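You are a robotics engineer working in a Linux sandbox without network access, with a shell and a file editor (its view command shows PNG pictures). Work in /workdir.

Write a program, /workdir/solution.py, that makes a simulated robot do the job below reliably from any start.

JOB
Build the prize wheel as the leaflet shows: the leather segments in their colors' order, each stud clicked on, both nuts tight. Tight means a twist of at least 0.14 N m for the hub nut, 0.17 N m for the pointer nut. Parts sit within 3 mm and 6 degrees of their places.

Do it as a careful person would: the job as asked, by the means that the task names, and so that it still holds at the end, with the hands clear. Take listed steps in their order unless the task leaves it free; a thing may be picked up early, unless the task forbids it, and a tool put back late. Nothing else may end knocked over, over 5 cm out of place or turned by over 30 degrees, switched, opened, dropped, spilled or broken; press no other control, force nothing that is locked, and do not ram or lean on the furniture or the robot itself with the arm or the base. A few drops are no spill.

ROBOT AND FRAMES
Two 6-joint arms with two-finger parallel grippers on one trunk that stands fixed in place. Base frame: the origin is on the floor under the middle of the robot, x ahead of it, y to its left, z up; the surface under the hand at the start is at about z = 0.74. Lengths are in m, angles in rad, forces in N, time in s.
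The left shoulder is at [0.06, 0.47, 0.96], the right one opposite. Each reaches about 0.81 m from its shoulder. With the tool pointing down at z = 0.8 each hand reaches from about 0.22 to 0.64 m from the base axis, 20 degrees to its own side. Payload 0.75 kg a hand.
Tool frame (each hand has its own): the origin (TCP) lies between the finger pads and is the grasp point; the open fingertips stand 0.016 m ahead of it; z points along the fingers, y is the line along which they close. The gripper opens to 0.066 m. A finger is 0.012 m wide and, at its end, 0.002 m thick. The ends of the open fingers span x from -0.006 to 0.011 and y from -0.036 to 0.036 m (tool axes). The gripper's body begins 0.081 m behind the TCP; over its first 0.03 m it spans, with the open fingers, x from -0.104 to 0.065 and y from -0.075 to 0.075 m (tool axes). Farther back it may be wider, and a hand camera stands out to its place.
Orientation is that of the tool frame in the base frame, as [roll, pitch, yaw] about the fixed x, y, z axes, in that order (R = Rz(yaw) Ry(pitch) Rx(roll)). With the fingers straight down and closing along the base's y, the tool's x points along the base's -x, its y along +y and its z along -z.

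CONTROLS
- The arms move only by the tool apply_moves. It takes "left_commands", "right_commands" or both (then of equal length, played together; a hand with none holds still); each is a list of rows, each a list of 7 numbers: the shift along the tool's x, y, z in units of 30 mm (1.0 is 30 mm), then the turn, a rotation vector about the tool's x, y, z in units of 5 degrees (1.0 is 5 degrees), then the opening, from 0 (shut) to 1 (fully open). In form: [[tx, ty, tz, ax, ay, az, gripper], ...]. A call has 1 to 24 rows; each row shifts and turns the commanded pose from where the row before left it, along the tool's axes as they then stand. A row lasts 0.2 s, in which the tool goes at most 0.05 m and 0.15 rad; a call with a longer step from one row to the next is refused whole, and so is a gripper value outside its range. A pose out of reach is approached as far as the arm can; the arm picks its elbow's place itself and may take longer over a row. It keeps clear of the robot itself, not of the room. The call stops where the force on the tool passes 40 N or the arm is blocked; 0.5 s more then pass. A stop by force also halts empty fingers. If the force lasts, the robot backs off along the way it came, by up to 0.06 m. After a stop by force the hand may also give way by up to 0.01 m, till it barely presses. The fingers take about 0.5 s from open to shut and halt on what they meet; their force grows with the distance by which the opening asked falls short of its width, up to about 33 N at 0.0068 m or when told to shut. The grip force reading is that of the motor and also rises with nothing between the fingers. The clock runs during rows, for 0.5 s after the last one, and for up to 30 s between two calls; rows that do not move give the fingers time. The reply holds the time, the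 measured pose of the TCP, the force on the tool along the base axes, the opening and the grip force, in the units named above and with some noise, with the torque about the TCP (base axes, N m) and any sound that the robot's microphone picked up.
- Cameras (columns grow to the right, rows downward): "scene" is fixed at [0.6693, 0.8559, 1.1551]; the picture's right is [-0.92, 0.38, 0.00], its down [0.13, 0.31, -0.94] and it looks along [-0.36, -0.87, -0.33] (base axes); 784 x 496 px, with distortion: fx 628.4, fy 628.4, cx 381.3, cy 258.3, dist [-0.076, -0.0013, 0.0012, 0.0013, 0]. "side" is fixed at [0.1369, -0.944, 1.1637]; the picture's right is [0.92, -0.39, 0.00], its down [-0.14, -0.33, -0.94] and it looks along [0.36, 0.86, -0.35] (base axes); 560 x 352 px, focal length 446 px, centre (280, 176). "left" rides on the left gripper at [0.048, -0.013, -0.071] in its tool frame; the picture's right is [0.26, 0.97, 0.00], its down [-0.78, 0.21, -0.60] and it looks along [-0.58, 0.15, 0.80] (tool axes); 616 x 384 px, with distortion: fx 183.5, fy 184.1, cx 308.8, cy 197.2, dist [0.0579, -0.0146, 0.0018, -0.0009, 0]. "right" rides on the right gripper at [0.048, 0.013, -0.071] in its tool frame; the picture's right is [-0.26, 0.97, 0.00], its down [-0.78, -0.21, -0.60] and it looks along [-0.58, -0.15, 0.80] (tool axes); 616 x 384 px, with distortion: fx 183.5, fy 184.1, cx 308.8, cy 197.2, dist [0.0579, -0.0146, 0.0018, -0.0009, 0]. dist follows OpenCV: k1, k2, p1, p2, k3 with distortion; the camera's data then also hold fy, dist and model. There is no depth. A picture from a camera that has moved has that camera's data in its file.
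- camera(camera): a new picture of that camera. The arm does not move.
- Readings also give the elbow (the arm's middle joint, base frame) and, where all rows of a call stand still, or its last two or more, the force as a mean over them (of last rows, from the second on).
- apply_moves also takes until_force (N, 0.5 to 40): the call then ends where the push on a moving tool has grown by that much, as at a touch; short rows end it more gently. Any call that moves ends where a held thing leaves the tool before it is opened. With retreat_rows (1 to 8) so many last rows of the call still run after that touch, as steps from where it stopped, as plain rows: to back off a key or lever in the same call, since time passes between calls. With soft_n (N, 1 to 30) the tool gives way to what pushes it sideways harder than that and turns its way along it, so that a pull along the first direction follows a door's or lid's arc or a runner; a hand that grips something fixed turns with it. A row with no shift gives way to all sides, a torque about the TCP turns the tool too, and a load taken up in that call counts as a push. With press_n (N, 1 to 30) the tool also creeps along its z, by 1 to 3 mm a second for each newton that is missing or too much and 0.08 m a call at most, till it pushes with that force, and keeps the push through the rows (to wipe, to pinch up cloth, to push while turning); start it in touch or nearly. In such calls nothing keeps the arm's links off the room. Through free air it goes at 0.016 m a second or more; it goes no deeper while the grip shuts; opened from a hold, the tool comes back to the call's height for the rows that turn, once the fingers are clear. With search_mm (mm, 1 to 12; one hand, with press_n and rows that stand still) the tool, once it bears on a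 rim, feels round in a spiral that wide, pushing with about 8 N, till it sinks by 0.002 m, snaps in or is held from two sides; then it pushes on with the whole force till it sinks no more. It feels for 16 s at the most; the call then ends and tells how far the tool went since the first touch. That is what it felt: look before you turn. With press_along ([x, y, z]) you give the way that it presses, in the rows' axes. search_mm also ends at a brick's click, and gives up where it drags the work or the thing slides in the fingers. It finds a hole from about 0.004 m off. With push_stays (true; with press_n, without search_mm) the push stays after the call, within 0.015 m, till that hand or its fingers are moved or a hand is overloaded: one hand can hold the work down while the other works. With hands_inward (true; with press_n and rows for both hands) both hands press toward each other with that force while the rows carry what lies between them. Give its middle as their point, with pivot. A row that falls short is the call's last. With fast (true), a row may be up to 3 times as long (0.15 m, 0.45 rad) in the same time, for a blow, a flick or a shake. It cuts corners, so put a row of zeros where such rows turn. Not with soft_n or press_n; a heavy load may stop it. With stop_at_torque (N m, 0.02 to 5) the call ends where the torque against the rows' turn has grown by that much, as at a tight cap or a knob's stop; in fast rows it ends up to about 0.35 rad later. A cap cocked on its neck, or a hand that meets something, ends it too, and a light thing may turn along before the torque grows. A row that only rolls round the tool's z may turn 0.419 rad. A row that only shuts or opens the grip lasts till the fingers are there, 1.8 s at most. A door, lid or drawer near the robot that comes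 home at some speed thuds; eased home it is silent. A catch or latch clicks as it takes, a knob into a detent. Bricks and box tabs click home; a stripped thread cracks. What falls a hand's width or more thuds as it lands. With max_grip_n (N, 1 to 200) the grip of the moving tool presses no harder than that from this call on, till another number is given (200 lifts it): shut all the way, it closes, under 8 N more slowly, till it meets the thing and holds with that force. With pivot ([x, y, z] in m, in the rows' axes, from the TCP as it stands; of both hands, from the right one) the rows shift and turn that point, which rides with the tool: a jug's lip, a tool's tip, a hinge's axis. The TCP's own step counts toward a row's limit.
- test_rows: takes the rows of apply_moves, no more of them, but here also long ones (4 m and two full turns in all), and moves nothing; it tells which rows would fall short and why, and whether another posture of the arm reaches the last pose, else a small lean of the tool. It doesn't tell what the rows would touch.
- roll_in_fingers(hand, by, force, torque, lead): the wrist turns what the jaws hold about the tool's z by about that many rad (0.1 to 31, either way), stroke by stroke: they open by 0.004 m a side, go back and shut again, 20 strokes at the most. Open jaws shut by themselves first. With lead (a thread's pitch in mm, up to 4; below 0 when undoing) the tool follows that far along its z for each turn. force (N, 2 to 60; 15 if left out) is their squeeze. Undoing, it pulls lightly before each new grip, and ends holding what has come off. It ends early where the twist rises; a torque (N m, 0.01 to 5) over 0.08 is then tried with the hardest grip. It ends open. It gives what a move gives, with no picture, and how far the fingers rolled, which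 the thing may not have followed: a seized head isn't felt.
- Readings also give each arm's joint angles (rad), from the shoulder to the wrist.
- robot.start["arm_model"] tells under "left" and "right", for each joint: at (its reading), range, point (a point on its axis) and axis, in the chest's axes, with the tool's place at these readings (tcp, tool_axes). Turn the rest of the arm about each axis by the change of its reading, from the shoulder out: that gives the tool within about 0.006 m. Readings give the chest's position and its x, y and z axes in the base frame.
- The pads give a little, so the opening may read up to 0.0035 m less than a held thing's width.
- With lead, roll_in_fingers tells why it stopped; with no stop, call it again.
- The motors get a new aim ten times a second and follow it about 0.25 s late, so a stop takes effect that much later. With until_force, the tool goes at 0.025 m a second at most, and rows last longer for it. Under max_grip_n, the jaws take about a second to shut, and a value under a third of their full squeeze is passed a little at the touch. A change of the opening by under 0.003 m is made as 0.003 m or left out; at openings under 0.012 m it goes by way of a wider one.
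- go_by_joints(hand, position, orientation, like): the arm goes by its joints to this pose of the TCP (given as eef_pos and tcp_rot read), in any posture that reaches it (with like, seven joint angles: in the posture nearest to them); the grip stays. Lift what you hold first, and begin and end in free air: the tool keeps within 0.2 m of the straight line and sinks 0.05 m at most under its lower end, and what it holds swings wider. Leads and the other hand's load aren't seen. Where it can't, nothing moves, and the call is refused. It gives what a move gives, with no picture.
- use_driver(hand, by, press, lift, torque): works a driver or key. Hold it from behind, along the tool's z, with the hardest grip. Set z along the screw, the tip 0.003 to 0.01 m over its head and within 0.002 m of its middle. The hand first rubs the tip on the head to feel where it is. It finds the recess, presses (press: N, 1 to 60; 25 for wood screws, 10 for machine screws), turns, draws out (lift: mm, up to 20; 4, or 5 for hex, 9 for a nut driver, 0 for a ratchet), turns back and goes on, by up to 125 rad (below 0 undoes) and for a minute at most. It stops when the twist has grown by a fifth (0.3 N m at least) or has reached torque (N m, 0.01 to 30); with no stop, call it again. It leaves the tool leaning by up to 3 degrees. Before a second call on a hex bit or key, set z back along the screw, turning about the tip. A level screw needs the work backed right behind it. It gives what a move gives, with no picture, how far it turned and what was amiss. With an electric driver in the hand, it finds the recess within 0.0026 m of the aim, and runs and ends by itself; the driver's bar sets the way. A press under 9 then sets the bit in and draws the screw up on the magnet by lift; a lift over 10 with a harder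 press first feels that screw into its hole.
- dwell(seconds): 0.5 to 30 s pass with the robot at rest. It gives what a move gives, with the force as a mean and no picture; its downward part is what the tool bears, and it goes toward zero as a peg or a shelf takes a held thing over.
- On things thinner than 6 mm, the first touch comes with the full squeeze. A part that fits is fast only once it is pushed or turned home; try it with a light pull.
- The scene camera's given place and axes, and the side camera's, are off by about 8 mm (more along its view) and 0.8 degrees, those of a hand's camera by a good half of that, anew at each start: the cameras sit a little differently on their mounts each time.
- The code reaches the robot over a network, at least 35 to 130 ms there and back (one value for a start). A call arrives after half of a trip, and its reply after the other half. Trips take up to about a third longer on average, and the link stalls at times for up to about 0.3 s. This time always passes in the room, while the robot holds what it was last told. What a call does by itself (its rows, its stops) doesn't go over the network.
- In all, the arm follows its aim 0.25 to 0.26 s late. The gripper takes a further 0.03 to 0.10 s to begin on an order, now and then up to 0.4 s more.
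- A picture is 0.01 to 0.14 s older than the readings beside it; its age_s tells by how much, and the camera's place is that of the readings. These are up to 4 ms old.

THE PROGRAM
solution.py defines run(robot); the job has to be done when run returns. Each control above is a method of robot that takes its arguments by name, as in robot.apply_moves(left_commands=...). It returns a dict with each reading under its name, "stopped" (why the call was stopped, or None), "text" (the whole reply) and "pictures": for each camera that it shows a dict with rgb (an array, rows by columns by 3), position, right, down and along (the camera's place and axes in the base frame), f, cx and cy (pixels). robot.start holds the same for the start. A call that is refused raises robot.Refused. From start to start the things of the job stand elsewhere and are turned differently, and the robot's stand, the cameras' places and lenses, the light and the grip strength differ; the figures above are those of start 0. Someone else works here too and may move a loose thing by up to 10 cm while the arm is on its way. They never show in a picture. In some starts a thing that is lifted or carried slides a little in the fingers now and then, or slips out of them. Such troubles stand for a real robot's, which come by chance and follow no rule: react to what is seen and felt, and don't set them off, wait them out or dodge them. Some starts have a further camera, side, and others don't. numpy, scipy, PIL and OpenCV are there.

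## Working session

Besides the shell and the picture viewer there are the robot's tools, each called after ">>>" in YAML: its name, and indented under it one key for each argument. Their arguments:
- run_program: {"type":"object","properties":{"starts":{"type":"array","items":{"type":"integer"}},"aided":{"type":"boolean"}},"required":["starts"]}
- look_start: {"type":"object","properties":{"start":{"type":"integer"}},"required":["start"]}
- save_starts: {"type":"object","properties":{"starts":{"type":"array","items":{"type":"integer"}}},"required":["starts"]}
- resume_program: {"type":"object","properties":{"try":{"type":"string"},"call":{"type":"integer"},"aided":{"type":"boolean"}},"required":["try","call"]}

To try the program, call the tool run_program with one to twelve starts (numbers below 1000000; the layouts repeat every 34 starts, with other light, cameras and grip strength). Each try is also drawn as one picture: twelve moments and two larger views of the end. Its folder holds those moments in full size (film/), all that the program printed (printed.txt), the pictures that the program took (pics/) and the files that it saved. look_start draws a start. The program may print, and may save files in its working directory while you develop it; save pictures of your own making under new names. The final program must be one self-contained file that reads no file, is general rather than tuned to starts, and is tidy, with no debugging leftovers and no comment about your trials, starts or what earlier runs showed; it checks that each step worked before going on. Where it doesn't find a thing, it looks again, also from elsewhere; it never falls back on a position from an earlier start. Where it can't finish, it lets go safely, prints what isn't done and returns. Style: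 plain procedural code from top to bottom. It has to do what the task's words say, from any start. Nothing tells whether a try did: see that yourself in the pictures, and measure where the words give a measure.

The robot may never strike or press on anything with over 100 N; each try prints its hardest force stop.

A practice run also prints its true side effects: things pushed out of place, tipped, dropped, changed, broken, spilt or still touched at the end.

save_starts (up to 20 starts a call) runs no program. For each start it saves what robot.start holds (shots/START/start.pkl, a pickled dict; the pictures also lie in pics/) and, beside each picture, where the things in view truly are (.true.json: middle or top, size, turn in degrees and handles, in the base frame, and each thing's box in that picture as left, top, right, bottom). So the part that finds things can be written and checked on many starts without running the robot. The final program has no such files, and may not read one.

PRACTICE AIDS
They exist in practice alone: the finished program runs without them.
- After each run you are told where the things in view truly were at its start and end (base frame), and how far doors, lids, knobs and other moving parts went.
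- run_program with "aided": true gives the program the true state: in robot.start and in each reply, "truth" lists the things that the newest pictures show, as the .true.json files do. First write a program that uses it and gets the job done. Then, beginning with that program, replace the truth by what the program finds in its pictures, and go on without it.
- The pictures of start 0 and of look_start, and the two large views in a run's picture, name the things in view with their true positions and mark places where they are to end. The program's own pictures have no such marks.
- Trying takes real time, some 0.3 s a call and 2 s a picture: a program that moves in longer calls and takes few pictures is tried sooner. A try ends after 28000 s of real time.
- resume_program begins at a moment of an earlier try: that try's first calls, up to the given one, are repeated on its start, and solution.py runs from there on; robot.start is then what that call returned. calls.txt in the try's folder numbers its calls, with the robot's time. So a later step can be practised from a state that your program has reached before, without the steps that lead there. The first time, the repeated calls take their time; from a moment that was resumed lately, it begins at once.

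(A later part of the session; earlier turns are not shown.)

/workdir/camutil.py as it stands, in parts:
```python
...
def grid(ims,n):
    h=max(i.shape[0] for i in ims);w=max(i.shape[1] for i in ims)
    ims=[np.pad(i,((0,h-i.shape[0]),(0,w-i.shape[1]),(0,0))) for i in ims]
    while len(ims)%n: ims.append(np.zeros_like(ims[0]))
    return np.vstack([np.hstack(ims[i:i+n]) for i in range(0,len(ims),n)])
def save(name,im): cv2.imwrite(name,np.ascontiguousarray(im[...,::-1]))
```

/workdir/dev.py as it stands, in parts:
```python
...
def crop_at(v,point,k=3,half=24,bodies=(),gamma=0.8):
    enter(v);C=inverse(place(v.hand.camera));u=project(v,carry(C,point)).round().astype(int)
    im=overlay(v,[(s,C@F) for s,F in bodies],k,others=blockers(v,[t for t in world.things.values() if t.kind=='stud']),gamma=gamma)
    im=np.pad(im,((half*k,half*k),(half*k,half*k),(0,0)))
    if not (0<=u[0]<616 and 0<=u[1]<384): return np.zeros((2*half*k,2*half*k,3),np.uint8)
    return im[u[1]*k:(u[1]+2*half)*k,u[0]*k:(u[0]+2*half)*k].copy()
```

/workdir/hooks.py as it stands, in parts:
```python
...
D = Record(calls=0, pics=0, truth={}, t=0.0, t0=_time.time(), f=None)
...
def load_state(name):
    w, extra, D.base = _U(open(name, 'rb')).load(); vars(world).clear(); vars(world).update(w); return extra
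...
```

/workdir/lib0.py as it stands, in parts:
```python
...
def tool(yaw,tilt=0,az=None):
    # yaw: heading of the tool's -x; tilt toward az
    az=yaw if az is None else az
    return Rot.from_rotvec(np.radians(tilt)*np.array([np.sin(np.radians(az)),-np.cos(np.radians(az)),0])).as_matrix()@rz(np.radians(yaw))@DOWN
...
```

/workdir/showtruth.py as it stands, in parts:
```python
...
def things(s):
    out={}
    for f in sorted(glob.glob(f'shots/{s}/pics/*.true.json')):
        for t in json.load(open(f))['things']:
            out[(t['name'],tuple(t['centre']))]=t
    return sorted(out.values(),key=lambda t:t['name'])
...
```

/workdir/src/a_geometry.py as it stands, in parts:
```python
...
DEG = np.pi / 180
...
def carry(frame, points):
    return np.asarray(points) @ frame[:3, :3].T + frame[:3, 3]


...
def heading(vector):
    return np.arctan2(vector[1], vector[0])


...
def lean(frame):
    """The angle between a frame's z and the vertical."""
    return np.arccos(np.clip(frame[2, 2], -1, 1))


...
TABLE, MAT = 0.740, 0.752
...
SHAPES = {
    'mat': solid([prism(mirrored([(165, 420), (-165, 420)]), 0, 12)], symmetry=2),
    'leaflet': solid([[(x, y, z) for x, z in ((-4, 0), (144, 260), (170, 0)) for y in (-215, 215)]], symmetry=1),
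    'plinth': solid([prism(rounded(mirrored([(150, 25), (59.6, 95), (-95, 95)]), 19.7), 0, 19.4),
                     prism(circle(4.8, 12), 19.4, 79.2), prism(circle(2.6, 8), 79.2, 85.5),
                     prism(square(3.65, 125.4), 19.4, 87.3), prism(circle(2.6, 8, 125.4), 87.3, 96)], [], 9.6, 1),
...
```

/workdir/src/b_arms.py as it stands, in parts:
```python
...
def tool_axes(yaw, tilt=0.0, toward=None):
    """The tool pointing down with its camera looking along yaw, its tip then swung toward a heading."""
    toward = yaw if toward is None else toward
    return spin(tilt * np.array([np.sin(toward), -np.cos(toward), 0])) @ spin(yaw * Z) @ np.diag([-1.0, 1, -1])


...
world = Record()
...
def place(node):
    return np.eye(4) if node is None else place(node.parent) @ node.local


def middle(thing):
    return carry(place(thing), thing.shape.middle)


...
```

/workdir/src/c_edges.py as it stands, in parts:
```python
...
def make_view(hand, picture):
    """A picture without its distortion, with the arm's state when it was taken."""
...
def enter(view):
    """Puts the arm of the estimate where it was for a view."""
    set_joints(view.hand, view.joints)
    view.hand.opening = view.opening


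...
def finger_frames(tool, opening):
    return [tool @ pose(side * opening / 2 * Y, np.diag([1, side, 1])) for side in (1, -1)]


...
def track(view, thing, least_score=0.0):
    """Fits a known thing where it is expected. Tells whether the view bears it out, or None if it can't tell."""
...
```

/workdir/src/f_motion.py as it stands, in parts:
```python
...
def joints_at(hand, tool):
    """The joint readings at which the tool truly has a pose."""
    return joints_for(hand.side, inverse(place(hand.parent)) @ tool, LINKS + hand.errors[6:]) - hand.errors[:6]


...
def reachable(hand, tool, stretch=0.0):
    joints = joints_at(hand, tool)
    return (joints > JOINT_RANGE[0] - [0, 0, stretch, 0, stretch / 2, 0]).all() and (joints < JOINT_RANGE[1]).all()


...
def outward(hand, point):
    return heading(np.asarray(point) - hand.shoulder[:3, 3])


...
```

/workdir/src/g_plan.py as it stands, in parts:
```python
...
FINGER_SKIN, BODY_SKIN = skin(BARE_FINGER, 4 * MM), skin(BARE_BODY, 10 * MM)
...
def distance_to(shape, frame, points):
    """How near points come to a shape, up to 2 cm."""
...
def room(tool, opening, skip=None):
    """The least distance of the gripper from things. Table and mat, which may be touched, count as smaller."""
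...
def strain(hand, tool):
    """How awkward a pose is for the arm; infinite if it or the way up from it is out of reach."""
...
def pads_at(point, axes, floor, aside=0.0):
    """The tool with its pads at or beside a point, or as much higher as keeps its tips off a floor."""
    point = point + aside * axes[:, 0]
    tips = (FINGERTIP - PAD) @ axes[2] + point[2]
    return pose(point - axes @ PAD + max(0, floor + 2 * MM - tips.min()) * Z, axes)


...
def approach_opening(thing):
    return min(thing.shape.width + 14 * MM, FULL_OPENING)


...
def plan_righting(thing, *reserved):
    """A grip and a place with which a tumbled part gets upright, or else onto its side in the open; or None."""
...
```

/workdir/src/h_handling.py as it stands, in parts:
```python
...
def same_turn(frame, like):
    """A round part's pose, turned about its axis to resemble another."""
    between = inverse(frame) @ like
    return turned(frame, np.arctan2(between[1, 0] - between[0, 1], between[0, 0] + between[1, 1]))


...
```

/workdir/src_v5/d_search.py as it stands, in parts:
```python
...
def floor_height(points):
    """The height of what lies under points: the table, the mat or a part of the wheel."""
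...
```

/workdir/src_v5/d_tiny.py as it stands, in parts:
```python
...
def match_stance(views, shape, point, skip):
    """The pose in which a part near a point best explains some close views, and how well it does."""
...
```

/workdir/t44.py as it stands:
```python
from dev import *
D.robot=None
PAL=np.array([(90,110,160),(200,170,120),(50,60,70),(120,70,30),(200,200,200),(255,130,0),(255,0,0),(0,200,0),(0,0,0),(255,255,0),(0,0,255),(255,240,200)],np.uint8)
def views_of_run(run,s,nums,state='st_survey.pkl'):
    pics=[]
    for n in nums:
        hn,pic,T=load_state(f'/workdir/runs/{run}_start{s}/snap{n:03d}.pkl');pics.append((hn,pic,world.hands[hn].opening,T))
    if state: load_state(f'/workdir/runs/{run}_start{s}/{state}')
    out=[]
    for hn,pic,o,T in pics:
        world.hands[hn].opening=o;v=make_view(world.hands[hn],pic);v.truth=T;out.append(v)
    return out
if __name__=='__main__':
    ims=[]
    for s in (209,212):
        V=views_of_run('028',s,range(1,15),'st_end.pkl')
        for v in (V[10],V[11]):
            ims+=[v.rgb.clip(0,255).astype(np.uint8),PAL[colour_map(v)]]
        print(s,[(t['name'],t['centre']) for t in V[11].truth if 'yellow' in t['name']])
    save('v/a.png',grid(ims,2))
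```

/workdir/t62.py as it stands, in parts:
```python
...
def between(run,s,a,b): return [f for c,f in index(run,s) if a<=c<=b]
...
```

```bash
cd /workdir && cat > t81.py <<'E'
from t62 import *
def triple(run,s,a,b):
    fs=between(run,s,a,b);P=[]
    for f in fs:
        hn,pic,T=load_state(f);P.append((hn,pic,world.hands[hn].opening))
    D.f=open('/dev/null','w')
    V=[]
    for hn,pic,o in P:
        h=world.hands[hn];h.opening=o;V.append(make_view(h,pic))
    enter(V[-1]);track(V[-1],world.things['mat'])
    return V,T
if __name__=='__main__':
    ims=[]
    for s,a,b,name in ((237,840,846,'stud 6'),(234,799,805,'stud 6'),(237,542,548,'stud 4')):
        V,T=triple('035',s,a,b);th=world.things[name];pt=middle(th);pt[2]=floor_height(pt)+0.008
        F,m=match_stance(V,th.shape,pt,[th]);tot,fr=D.match
        best=tot.reshape(len(fr),-1).max(1)
        print(s,pt,'mat',place(world.things['mat'])[:2,3],[(int(lean(fr[i])/DEG+.5),int(heading(fr[i][:3,2])/DEG),round(carry(fr[i],th.shape.middle)[2],3),round(best[i],2)) for i in np.argsort(-best)[:8]])
        ims+=[crop_at(v,pt,5,26,[]) for v in V]+[crop_at(v,pt,5,26,[(th.shape,F)]) for v in V]
    save('v/a.png',grid(ims,6))
E
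python3 t81.py
```

```text
237 [0.317 0.368 0.748] mat [ 0.476 -0.061] [(0, 0, np.float64(0.748), np.float64(0.59)), (90, 80, np.float64(0.748), np.float64(0.58)), (90, 180, np.float64(0.748), np.float64(0.56)), (90, -100, np.float64(0.748), np.float64(0.53)), (90, 100, np.float64(0.748), np.float64(0.5)), (155, 180, np.float64(0.748), np.float64(0.5)), (60, 90, np.float64(0.75), np.float64(0.49)), (110, -105, np.float64(0.748), np.float64(0.49))]
234 [0.308 0.276 0.748] mat [ 0.48  -0.058] [(90, 180, np.float64(0.748), np.float64(0.61)), (0, 0, np.float64(0.748), np.float64(0.5)), (90, -160, np.float64(0.748), np.float64(0.46)), (90, 0, np.float64(0.748), np.float64(0.46)), (90, 20, np.float64(0.748), np.float64(0.46)), (110, -21, np.float64(0.748), np.float64(0.43)), (90, 160, np.float64(0.748), np.float64(0.42)), (110, -169, np.float64(0.748), np.float64(0.41))]
237 [0.305 0.243 0.748] mat [ 0.476 -0.061] [(90, 180, np.float64(0.748), np.float64(0.56)), (0, 0, np.float64(0.748), np.float64(0.51)), (110, -169, np.float64(0.748), np.float64(0.5)), (90, 0, np.float64(0.748), np.float64(0.5)), (90, 20, np.float64(0.748), np.float64(0.47)), (90, -160, np.float64(0.748), np.float64(0.45)), (110, 84, np.float64(0.748), np.float64(0.42)), (90, 160, np.float64(0.748), np.float64(0.4))]
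```

View /workdir/v/a.png

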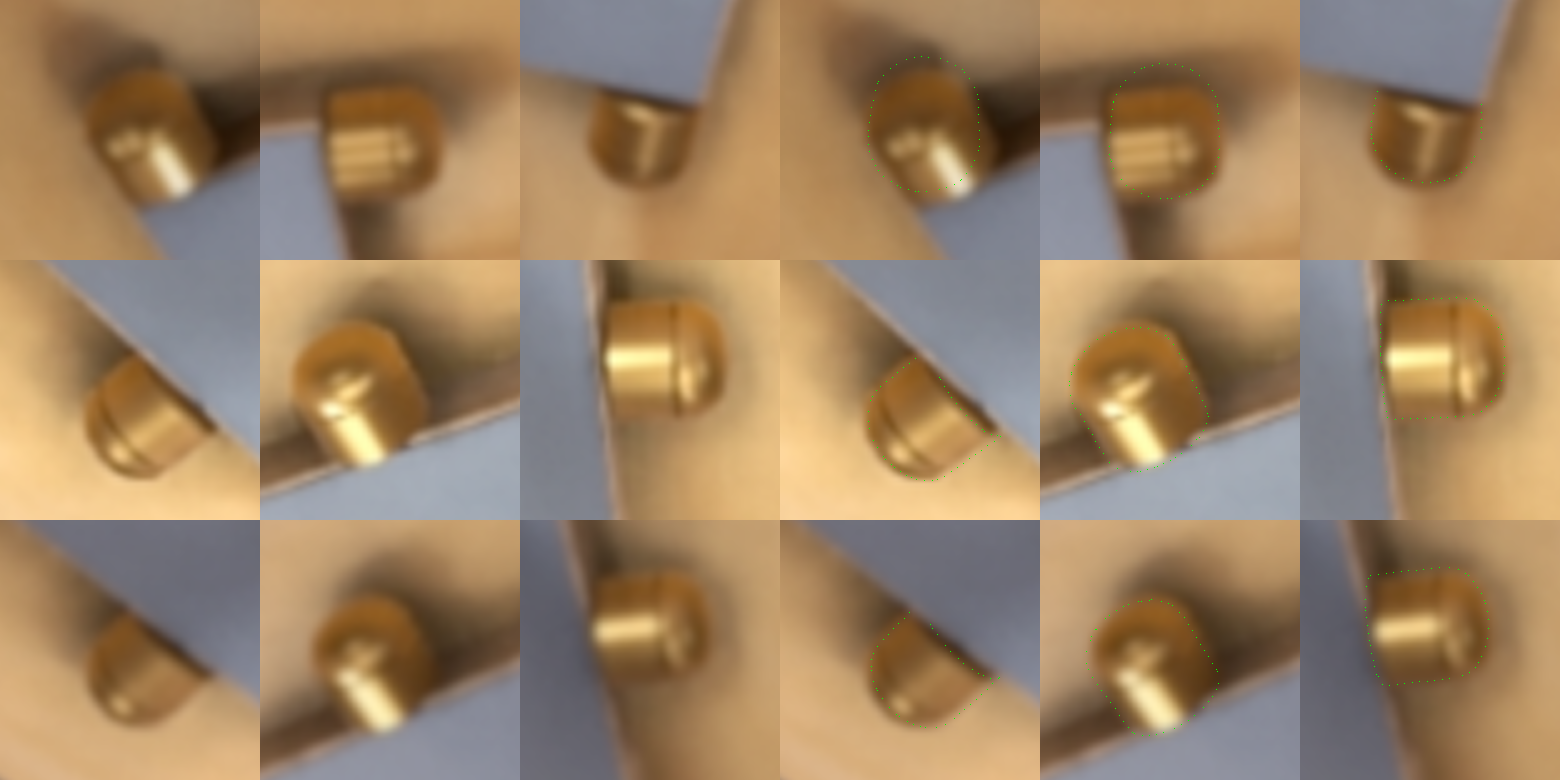

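```bash
cd /workdir && for a in "234 805 816" "236 768 782" "237 548 562" "234 843 870" "237 572 586" "236 790 799"; do set -- $a; echo "== $1"; awk -v a=$2 -v b=$3 '{c=substr($1,2)+0} c>=a && c<=b' runs/035_start$1/log.txt | grep -v -E "\['stops so far[^']*'\]|track|match" | cut -c1-250; done
```

```text
== 234
[805 1285] look mat+67
[805 1285] located stud 6 [0.306 0.271 0.747] lean 89 T:[ 1. -1. -0.] y90 t89 z[0.737, 0.758]
[805 1285] RIGHT stud 6 left 5.779306458184958 23.973971246123273
[807 1293] look stud6+81 mat+72
[808 1295] poise [-0.1 -2.  -0.5]
[809 1295] look stud6+86
[810 1296] swing [ 0.7  0.2 -0.1]
[811 1298] poise [-0.7 -1.2  0. ]
[812 1299] swing [ 1.1 -0.1  0.3]
[813 1301] poise [ 0.  -0.6 -0.4]
[814 1303] grasp stud 6 [-3.9 -1.6 -7.5  0.1 -1.3 -0.2]
[815 1304]    REPLY apply_moves {'max_grip_n': 200} ['stops so far: 1, the hardest at 43 N', 'stopped in row 1 (left hand): the force on the tool passed its limit at 43 N (the readings are from after the stop); the commanded pose is now the measured 
[815 1304] opening 0.0228
[815 1304] TROUBLE the fingers missed the stud 6
== 236
[768 1259] look mat+68
[768 1259] located stud 6 [0.302 0.218 0.747] lean 90 T:[ 5.  3. -0.] y-90 t89 z[0.737, 0.758]
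[768 1259] RIGHT stud 6 left 5.59027826125976 19.601743290586306
[770 1268] look stud6+65 mat+76
[771 1270] poise [-0.8 -0.6 -0. ]
[772 1270] look stud6+69
[773 1271] swing [ 0.1 -0.8  0.3]
[774 1273] poise [-0.7 -0.6  0.2]
[775 1274] swing [0.2 0.  0.6]
[776 1276] poise [-0.9 -0.1 -0.2]
[777 1277] swing [ 0.3 -0.   0.1]
[778 1279] poise [ 0.8  0.2 -0.1]
[779 1280] swing [ 0.7 -0.9  0.1]
[780 1282] grasp stud 6 [-3.8 -1.4 -5.9  0.2 -0.9 -0.3]
[781 1282]    REPLY apply_moves {'max_grip_n': 200} ['stops so far: 1, the hardest at 40 N', 'stopped in row 1 (left hand): the force on the tool passed its limit at 40 N (the readings are from after the stop); the commanded pose is now the measured 
[781 1282] opening 0.0221
[781 1282] TROUBLE the fingers missed the stud 6
== 237
[548 876] look mat+64
[548 876] located stud 4 [0.304 0.24  0.748] lean 91 T:[ 3.  1. -1.] y-90 t90 z[0.739, 0.756]
[548 876] RIGHT stud 4 left 5.817708669468208 25.68626911129938
[550 884] look stud4+82 mat+63
[551 887] poise [ 0.5 -1.  -1.1]
[552 887] look stud4+78
[553 888] swing [ 0.6  0.7 -1.1]
[554 890] poise [ 0.4  1.  -1. ]
[555 891] swing [-0.2 -0.9 -0.7]
[556 893] poise [-0.5 -0.6  0.3]
[557 894] swing [-0.4 -1.   0.4]
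[558 896] poise [-0.  -0.8  0.1]
[559 896] swing [-0.3  0.1 -0. ]
[560 898] grasp stud 4 [-4.4 -1.6 -7.2 -0.  -1.1 -0.8]
[561 899]    REPLY apply_moves {'max_grip_n': 200} ['stops so far: 1, the hardest at 48 N', 'stopped in row 1 (left hand): the force on the tool passed its limit at 48 N (the readings are from after the stop); the commanded pose is now the measured o
[561 899] opening 0.0274
[561 899] TROUBLE the fingers missed the stud 4
== 234
[843 1363] poise [ 0.8 -1.6  0.9]
[844 1363] look stud6+87
[844 1363] TROUBLE the stud 6 cannot be gripped as planned
[844 1363] RIGHT stud 6 left 4.7157288356200855 21.42668518653422
[846 1368] look stud6+87 mat+72
[847 1370] poise [-1.5 -0.5 -0.2]
[848 1370] look stud6+91
[849 1371] swing [-0.1 -0.7 -0.1]
[850 1373] poise [0.4 0.2 0.4]
[851 1375]    REPLY apply_moves {} ['stops so far: 2, the hardest at 47 N', 'stopped in row 6 (left hand): the force on the tool passed its limit at 47 N (the readings are from after the stop); the commanded pose is now the measured one']
[851 1375] TROUBLE the left arm was stopped in row 6 (left hand): the force on the tool passed its limit at 47 N (the readings are from after the stop); the commanded pose is now the measured one
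[851 1375] RIGHT stud 6 left 4.7178755480277825 21.50504725235129
[853 1380] look stud6+83 mat+73
[854 1382] poise [-0.7 -2.5 -0.3]
[855 1382] look stud6+86
[856 1383] swing [ 0.2 -0.1 -0.1]
[857 1385] poise [-0.2 -0.7 -0.5]
[858 1386] swing [-0.4 -0.5 -0.6]
[859 1388] poise [-0.2 -0.1 -0. ]
[860 1390]    REPLY apply_moves {} ['stops so far: 3, the hardest at 47 N', 'stopped in row 5 (left hand): the force on the tool passed its limit at 43 N (the readings are from after the stop); the commanded pose is now the measured one']
[860 1390] TROUBLE the left arm was stopped in row 5 (left hand): the force on the tool passed its limit at 43 N (the readings are from after the stop); the commanded pose is now the measured one
[861 1394] END 194 pics 2488 s real
== 237
[572 922] look mat+63
[572 922] located stud 4 [0.304 0.239 0.747] lean 92 T:[ 3.  0. -0.] y-90 t90 z[0.739, 0.756]
[572 922] RIGHT stud 4 left 6.093535545527592 26.566676871732888
[574 931] look stud4+74 mat+65
[575 933] poise [1.6 2.7 0.6]
[576 935] poise [ 0.6 -1.  -0.9]
[577 935] look stud4+78
[578 936] swing [ 0.7 -0.8 -1. ]
[579 938] poise [ 0.5  1.3 -0. ]
[580 939] swing [-0.8 -0.5 -0.3]
[581 941] poise [-0.6 -0.3  0.3]
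[582 943] grasp stud 4 [ 0.5 -2.1 -1.2  0.2 -0.2  0.3]
[585 945] look stud4+96
[585 945] held 0.0141 [ 0.6 -0.  -1.4  0.6 -0.2 -1.2]
== 236
[790 1305] look mat+69
[790 1305] located stud 6 [0.303 0.217 0.747] lean 80 T:[4. 3. 1.] y-90 t90 z[0.737, 0.758]
[790 1305] RIGHT stud 6 left 4.184601378909353 14.777240241654642
[792 1314] look stud6+71 mat+71
[793 1317] poise [-1.5 -1.2  0.1]
[794 1317] look stud6+77
[795 1318] swing [ 0.2  1.1 -0.4]
[796 1320] poise [-0.1 -0.4 -1.2]
[797 1321] grasp stud 6 [-0.4 -1.4 -2.1 -0.1  0.  -0.2]
```

```bash
cd /workdir && cat > t82.py <<'E'
from t62 import *
def info(h,tool,th):
    op=approach_opening(th)
    pts=np.vstack([carry(f,FINGER_SKIN) for f in finger_frames(tool,op)]);M=place(world.things['mat'])
    return 'tilt %.0f yaw %.0f room %.1f mat %.1f body z %.3f tips z %.3f'%(180-lean(tool)/DEG,heading(-tool[:3,0])/DEG,room(tool,op)*1e3,distance_to(SHAPES['mat'],M,pts)*1e3,carry(tool,BODY_SKIN)[:,2].min(),pts[:,2].min()),joints_at(h,tool),reachable(h,tool,0.1)
for s,c0,c1,name in ((234,805,809,'stud 6'),(234,828,832,'stud 6'),(234,836,840,'stud 6'),(234,844,848,'stud 6'),(236,768,772,'stud 6'),(236,790,794,'stud 6'),(237,548,552,'stud 4'),(237,572,577,'stud 4')):
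    f=between('035',s,c0+1,c1)[0];load_state(f);D.f=open('/dev/null','w')
    th=world.things[name];h=world.hands['left'];first=place(th);p=plan_righting(th)
    print(s,c0,'lean %.0f'%(lean(first)/DEG),*info(h,first@p.grip,th))
    load_state(between('035',s,c1,c1)[0]);D.f=open('/dev/null','w');th=world.things[name];h=world.hands['left']
    hn,pic,T=load_state(between('035',s,c1,c1)[0]);th=world.things[name];h=world.hands['left'];track(make_view(h,pic),th)
    print('     then lean %.0f'%(lean(place(th))/DEG),*info(h,same_turn(place(th),first)@p.grip,th))
E
python3 t82.py
```

```text
234 805 lean 89 tilt 20 yaw 2 room 4.3 mat 2.3 body z 0.814 tips z 0.742 [ 0.863  0.342  2.423 -1.087  0.298  1.923] True
     then lean 89 tilt 20 yaw 1 room 4.4 mat 2.4 body z 0.814 tips z 0.742 [ 0.86   0.34   2.425 -1.09   0.294  1.914] True
234 828 lean 80 tilt 25 yaw 2 room 3.6 mat 1.6 body z 0.805 tips z 0.741 [ 0.921  0.36   2.449 -1.396  0.348  2.282] True
     then lean 81 tilt 25 yaw 2 room 3.7 mat 1.7 body z 0.805 tips z 0.741 [ 0.924  0.36   2.453 -1.424  0.351  2.309] False
234 836 lean 81 tilt 25 yaw 2 room 3.6 mat 1.6 body z 0.805 tips z 0.741 [ 0.921  0.359  2.449 -1.395  0.349  2.281] True
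     then lean 81 tilt 25 yaw 2 room 3.7 mat 1.7 body z 0.805 tips z 0.741 [ 0.923  0.359  2.45  -1.406  0.35   2.292] False
234 844 lean 81 tilt 20 yaw 1 room 4.3 mat 2.3 body z 0.813 tips z 0.741 [ 0.868  0.347  2.416 -1.089  0.295  1.913] True
     then lean 82 tilt 20 yaw 1 room 4.3 mat 2.3 body z 0.813 tips z 0.741 [ 0.869  0.347  2.417 -1.094  0.296  1.92 ] True
236 768 lean 90 tilt 25 yaw 0 room 4.5 mat 2.5 body z 0.806 tips z 0.741 [ 1.021  0.404  2.32  -1.165  0.388  1.996] True
     then lean 90 tilt 25 yaw -1 room 4.5 mat 2.5 body z 0.806 tips z 0.741 [ 1.02   0.403  2.324 -1.178  0.384  1.998] True
236 790 lean 80 tilt 25 yaw 1 room 4.0 mat 2.0 body z 0.805 tips z 0.741 [ 1.024  0.411  2.313 -1.153  0.397  2.002] True
     then lean 80 tilt 25 yaw 1 room 4.1 mat 2.1 body z 0.804 tips z 0.740 [ 1.027  0.412  2.313 -1.159  0.4    2.014] True
237 548 lean 91 tilt 20 yaw -1 room 4.3 mat 2.3 body z 0.814 tips z 0.742 [ 0.928  0.371  2.345 -0.963  0.319  1.805] True
     then lean 91 tilt 20 yaw -1 room 4.0 mat 2.0 body z 0.814 tips z 0.742 [ 0.926  0.37   2.346 -0.964  0.315  1.797] True
237 572 lean 92 tilt 20 yaw -1 room 3.9 mat 1.9 body z 0.814 tips z 0.742 [ 0.929  0.374  2.342 -0.962  0.319  1.805] True
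     then lean 91 tilt 20 yaw -2 room 3.6 mat 1.6 body z 0.814 tips z 0.742 [ 0.926  0.373  2.342 -0.953  0.315  1.782] True
```

```bash
cd /workdir && awk '{c=substr($1,2)+0} c>=1345 && c<=1500' runs/035_start225/log.txt | grep -v -E "\['stops so far[^']*'\]|track|match" | cut -c1-150 | head -110; cat > t83.py <<'E'
from t62 import *
import t54
load_state('runs/035_start228/st_survey.pkl');print([(n,middle(t)) for n,t in world.things.items() if t.kind=='stud'])
load_state('runs/035_start228/st_end.pkl');th=world.things['stud 6'];h=world.hands['left'];pt=middle(th)
for tilt in range(35,75,5):
    tool=pads_at(pt,tool_axes(outward(h,pt),tilt*DEG),MAT);print(tilt,joints_at(h,tool),strain(h,tool),room(tool,approach_opening(th)))
E
python3 t83.py
```

```text
[1345 2258] poise [ 1.6 -0.7 -0.4]
[1346 2258] swing [-1.4 -0.9 -1.8]
[1347 2260] poise [ 0.7  0.3 -0.1]
[1348 2261] swing [-1.4  0.2 -1.1]
[1349 2263] poise [-0.   0.2 -0.5]
[1350 2265] grasp disc [-0.  -0.8 -0.6 -0.2 -0.1  0.2]
[1352 2267] dragged [-0.002 -0.017  0.   ] [ 6.9 13.9 -3.6]
[1358 2276] look mat+89 plin+93 disc+64 blue+84 crea+81 red+89 gree+78 blac+75 yell+67
[1358 2276] colours [4.3 0.  0.  0.  0.  0. ]
[1358 2276] plinth [ 0.396 -0.206  0.752] 10.372214440190643 plinth [0.431, -0.199, 0.8] y-80 t0 z0.752; disc [0.404, -0.205, 0.805] y-136 t0 z0.788
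[1358 2276] STATE dragged call 1358
[1358 2276] PRESS stud 1 right 0.0 0.001089604716998917
[1360 2280] look plin+89 disc+58 blue+91 crea+86 red+70 gree?78 blac+58 yell+80 stud1+93
[1361 2283] poise [ 0.2  0.3 -0.2]
[1362 2284]    REPLY apply_moves {} ['heard: snap']
[1362 2284] push 3 [-0.8 -0.1 -3.5 -0.2 -0.5 -0.4] [-2.1 -4.6 15. ]
[1364 2286] PRESS stud 2 right 0.0 0.0011747192063076301
[1366 2288] look plin+92 disc+55 blue+91 crea+62 red+96 gree+84 blac?58 yell?80 stud2+94
[1367 2291] poise [0.  1.1 0.5]
[1368 2292] swing [-1.9  1.2  0.5]
[1369 2294] poise [-0.8 -0.6  0.4]
[1370 2295] swing [-1.  -0.6  0.4]
[1371 2297] poise [1.  0.2 1.5]
[1372 2298] swing [-1.4  0.4  0.8]
[1373 2300] poise [ 1.4  1.1 -0.2]
[1374 2301] push 3 [-2.1 -0.5 -3.7  0.1 -0.5 -0.2] [ 2.7  2.5 12.5]
[1375 2302] push 12 [-1.3 -0.6 -3.   0.1 -0.5 -0.2] [ 5.5  3.5 20.2]
[1376 2303] push 17 [-0.9 -0.4 -2.7 -0.  -0.5 -0.2] [ 1.1  0.6 23. ]
[1377 2304] push 22 [-0.9 -0.3 -2.6 -0.2 -0.4 -0.1] [ 2.7  2.4 28.9]
[1378 2305]    REPLY apply_moves {} ['heard: snap']
[1378 2305] push 27 [-0.6  0.2 -2.3 -0.5 -0.5  0.2] [ 4.6  4.1 32.7]
[1380 2307] PRESS stud 3 right 0.0 0.0011645023694018778
[1382 2309] look plin?92 disc+54 blue+83 crea?62 red+78 gree+72 blac+57 yell+56 stud3+94
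[1383 2312] poise [ 2.8 -0.5  1.2]
[1384 2314] poise [ 2.4 -2.7  0.4]
[1385 2316] poise [0.5 0.4 0.2]
[1386 2318] push 3 [-0.6  0.2 -4.9 -0.  -0.2  0.3] [ 3.2 -0.2 13.3]
[1390 2323] look plin+80 disc+50 blue+79 crea+72 red?78 gree+84 blac+82 yell+67 stud3+99
[1390 2323] LEFT stud 3 [-0.2 -0.2  0.5  0.1  0.1  0. ] T:far
[1390 2323] TROUBLE the stud 3 was not heard to click
[1390 2323] PRESS stud 3 right 0.0 0.0011703895547081255
[1392 2328] look plin+63 disc+46 blue+66 crea+80 red+80 gree+71 blac+68 yell+77 stud3+96
[1393 2332] poise [ 2.  -1.4  1.2]
[1394 2333] swing [-0.5 -2.2  0.7]
[1395 2335] poise [ 0.4 -2.5  0.5]
[1396 2336] swing [ 0.4 -1.5  0.4]
[1397 2338] poise [ 0.9 -0.9  0.5]
[1398 2339] swing [-0.5 -1.3  0.4]
[1399 2341] poise [0.6 0.2 0.8]
[1400 2342] push 3 [-1.4  0.3 -4.5 -0.1 -0.2 -0.5] [ 2.  -0.4 12.8]
[1404 2347] look plin+80 disc+47 blue+67 crea+82 red?80 gree+85 blac+74 yell+68 stud3+99
[1404 2347] LEFT stud 3 [-0.7 -0.2  0.7 -0.  -0.2 -0. ] T:far
[1404 2347] TROUBLE the stud 3 was not heard to click
[1404 2347] PRESS stud 3 right 0.0 0.0011749878918274142
[1406 2353] look plin+59 disc+53 blue+56 crea+71 red+86 gree+77 blac+66 yell+88 stud3+95
[1407 2356] poise [ 2.4 -1.9  0.6]
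[1408 2358] poise [-1.7  0.9  0.6]
[1409 2359] swing [-1.2  0.6  0.3]
[1410 2361] poise [0.7 1.7 0.4]
[1411 2362] swing [0.1 0.4 0.2]
[1412 2364] poise [0.8 0.8 0.6]
[1413 2365] swing [-0.6 -0.2  0.5]
[1414 2366] push 3 [-1.3  0.3 -4.6 -0.1 -0.3 -0.1] [ 3.6  3.3 13.2]
[1418 2371] look plin+83 disc+56 blue+72 crea+57 red?86 gree+78 blac+61 yell+62 stud3+51
[1418 2371] LEFT stud 3 [-0.8 -0.3  0.5  0.  -0.1 -0. ] T:far
[1418 2371] TROUBLE the stud 3 was not heard to click
[1418 2371] PRESS stud 3 right 0.0 0.001175551405441354
[1420 2376] look plin+74 disc+62 blue+76 crea+76 red+84 gree+78 blac+68 yell+94 stud3+98
[1421 2380] poise [ 2.8 -4.6 -0.1]
[1422 2382] poise [-1.4  2.3  0.5]
[1423 2383] swing [-1.1  1.2  0.3]
[1424 2385] poise [ 1.3 -1.2  0.4]
[1425 2386] swing [-0.3 -1.4  0.4]
[1426 2388] poise [ 0.8 -0.5  0.4]
[1427 2389] swing [-0.8 -0.8  0.5]
[1428 2390] push 3 [-1.1  0.  -4.  -0.1 -0.4  0.1] [ 2.4  0.  13.5]
[1429 2391] push 12 [-1.1 -0.1 -3.4 -0.1 -0.3  0. ] [ 4.1 -0.4 20.9]
[1430 2392]    REPLY apply_moves {} ['heard: snap']
[1430 2392] push 17 [-0.6 -0.8 -3.1  0.  -0.3  0. ] [ 4.9 -0.4 25.5]
[1432 2394] PRESS stud 4 right 0.0 0.0011131768992662307
[1434 2396] look plin+88 disc+49 blue+61 crea+63 red+57 gree?78 blac?68 yell+69 stud4+46
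[1435 2399] poise [2.2 0.5 0.1]
[1436 2400] swing [ 1.2 -0.2  0.4]
[1437 2402] poise [ 0.1 -0.7  0.5]
[1438 2403] swing [-0.2  0.1  0.3]
[1439 2405] poise [0.5 1.  0.3]
[1440 2406] swing [-0.2  0.6  0.2]
[1441 2408] poise [-0.5  0.8  0.1]
[1442 2409]    REPLY apply_moves {} ['heard: snap']
[1442 2409] push 3 [-0.8  0.9 -3.7 -0.3 -0.5 -0.5] [ 0.1  2.  16.9]
[1444 2411] PRESS stud 5 right 0.0 0.0011066753477430107
[1446 2413] look plin+71 disc+56 blue?61 crea?63 red+87 gree+73 blac+65 yell+68 stud5+91
[1447 2417] poise [0.8 0.8 1.8]
[1448 2418] swing [0.4 0.6 1.7]
[1449 2420] poise [2.3 1.8 0.7]
[1450 2421] swing [-0.4  0.3  0.5]
[1451 2423] poise [ 1.2 -1.3  0.1]
[1452 2424] swing [ 0.6 -1.   0.2]
[1453 2426] poise [-0.1 -0.5  0.5]
[1454 2427] push 3 [-0.1  0.3 -4.8 -0.1 -0.1 -0.1] [ 0.9 -0.5 13.1]
[1458 2432] look plin+74 disc+48 blue+84 crea+77 red+69 gree+58 blac+81 yell?68 stud5+95
[1458 2432] LEFT stud 5 [ 0.2  1.2 -0.3 -0.2  0.   0. ] T:[8. 2. 2.] y-77 t0 z[0.811, 0.826]
[1458 2432] TROUBLE the stud 5 was not heard to click
[1458 2432] PRESS stud 5 right 0.0 0.0011132790211957626
[1460 2437] look plin+66 disc+50 blue?84 crea?77 red+65 gree+74 blac+60 yell+58 stud5+87
[1461 2440] poise [ 0.8 -0.6  1.6]
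[1462 2441] swing [-1.1 -0.4  1.1]
[1463 2443] poise [-0.9 -1.7  1. ]
[1464 2444] swing [-1.2 -0.5  0.7]
[1465 2446] poise [-1.  -0.1  1.8]
[('stud 1', array([0.389, 0.132, 0.76 ])), ('stud 2', array([0.454, 0.007, 0.76 ])), ('stud 3', array([0.402, 0.204, 0.76 ])), ('stud 4', array([0.374, 0.088, 0.76 ])), ('stud 5', array([0.332, 0.2  , 0.748])), ('stud 6', array([0.675, 0.064, 0.76 ]))]
35 [ 0.604  1.416  0.201 -0.056  0.901 -0.011] inf 0.0062157124406933065
40 [ 0.604  1.273  0.53  -0.057  0.629 -0.009] inf 0.006215685283795132
45 [ 0.604  1.196  0.729 -0.06   0.418 -0.007] inf 0.006215657825548344
50 [ 0.604  1.158  0.857 -0.065  0.241 -0.001] inf 0.0033341383312051054
55 [ 0.604  1.14   0.949 -0.086  0.08   0.02 ] inf -0.005736066907363814
60 [ 0.604  1.137  1.016 -3.133  0.037  3.067] inf -0.007426050551348382
65 [ 0.604  1.147  1.062 -3.178  0.179  3.111] inf -0.007551011301746589
70 [ 0.604  1.166  1.09  -3.185  0.314  3.118] inf -0.007666408110149001
```

```bash
cd /workdir && wc -l src/*.py hooks.py && cat build.sh && cat hooks.py
```

```text
   211 src/a_geometry.py
   158 src/b_arms.py
   177 src/c_edges.py
   236 src/d_search.py
    87 src/d_tiny.py
   138 src/e_survey.py
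   257 src/f_motion.py
   314 src/g_plan.py
   365 src/h_handling.py
   393 src/i_job.py
   143 src/j_run.py
    66 hooks.py
  2545 total
#!/bin/sh
cd /workdir; cat src/*.py hooks.py ${1:-exp.py} > solution.py; python3 -c "import ast;ast.parse(open('solution.py').read())"


# ================= development hooks
import os, sys, pickle, types, time as _time, traceback
np.set_printoptions(precision=3, suppress=True, linewidth=200)
cv2.setNumThreads(1)
_m = types.ModuleType('rec'); _m.Record = Record; Record.__module__ = 'rec'; sys.modules['rec'] = _m
D = Record(calls=0, pics=0, truth={}, t=0.0, t0=_time.time(), f=None)
def log(*a):
    D.f.write('[%d %.0f] ' % (D.calls, D.t) + ' '.join(str(x) for x in a) + '\n'); D.f.flush()
class _P(pickle.Pickler):
    def persistent_id(self, o):
        if isinstance(o, Proxy): return 'robot'
        if isinstance(o, Record) and hasattr(o, 'hulls'):
            return next((k for k, s in SHAPES.items() if s is o), None)
        if isinstance(o, dict) and 'text' in o and 'stopped' in o: return 'none'
class _U(pickle.Unpickler):
    def persistent_load(self, k): return D.robot if k == 'robot' else SHAPES.get(k)
def save_state(name, extra=None):
    with open(name, 'wb') as f: _P(f).dump((vars(world), extra, D.calls))
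def load_state(name):
    w, extra, D.base = _U(open(name, 'rb')).load(); vars(world).clear(); vars(world).update(w); return extra
class Proxy:
    def __init__(self, r): self.r = r; self.start = r.start; self.Refused = r.Refused
    def __getattr__(self, n):
        def f(**k):
            r = getattr(self.r, n)(**k); D.calls += 1; D.t = r.get('time', D.t)
            if r.get('truth'): D.truth = r['truth']
            if n == 'camera': D.picture = r['pictures'][k['camera']]
            elif n != 'test_rows':
                odd = [l for l in r['text'].split('\n') if not l.startswith(('time', 'left_', 'right_', 'chest', 'left joints', 'right joints', 'stops so far'))]
                if odd or r['stopped']: log('   REPLY', n, {a: b for a, b in k.items() if 'commands' not in a and a != 'press_along'}, odd)
            return r
        return f
_snap = snap
def snap(hand):
    v = _snap(hand); D.pics += 1
    save_state('snap%03d.pkl' % D.pics, (hand.name, D.picture, D.truth)); return v
_drive = drive; D.drives = []
def drive(hand, path, **o):
    before = hand.command.copy(), hand.joints.copy(); ok = _drive(hand, path, **o)
    D.drives.append((D.calls, hand.name, np.r_[force(hand), hand.reply[hand.name + '_wrist_torque']], hand.held and hand.held.kind, before, np.array(path), hand.joints.copy(), hand.slack.copy())); return ok
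def force(hand): return np.array(hand.reply[hand.name + '_ft_force'])
def mmdeg(g): return (g * np.r_[[1e3] * 3, [1 / DEG] * 3]).round(1)
def mark(name):
    save_state('st_%s.pkl' % name); log('STATE', name, 'call', D.calls)
def truth_line(names=None):
    out = []
    for t in D.truth:
        w = t['name'].split(); n = w[0] if 'segment' in w else w[-1]
        if names is None or n in names: out.append('%s %s y%d t%d z%s' % (n, t['centre'], t['yaw'], t['tilt'], t['foot_top_z'][0]))
    return '; '.join(out)
def truth_near(thing):
    c = [(norm(middle(thing) - t['centre']), t) for t in D.truth if thing.name.split()[0] in t['name'].split() or thing.name == 'plinth']
    if not c: return 'T:none'
    d, t = min(c, key=lambda x: x[0])
    return 'T:far' if d > 0.03 else 'T:%s y%d t%d z%s' % (((t['centre'] - middle(thing)) * 1e3).round(0), t['yaw'], t['tilt'], t['foot_top_z'])
_run = globals().get('run')
def run(robot):
    D.robot = Proxy(robot); D.f = open('log.txt', 'w')
    try:
        experiment(D.robot)
    except Exception:
        log(traceback.format_exc()); print(traceback.format_exc()[-120:])
    pickle.dump(D.drives, open('drives.pkl', 'wb')); save_state('st_end.pkl')
    log('END', D.pics, 'pics', '%.0f s real' % (_time.time() - D.t0)); print('calls', D.calls, 'pics', D.pics, 'real %.0f' % (_time.time() - D.t0))
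```

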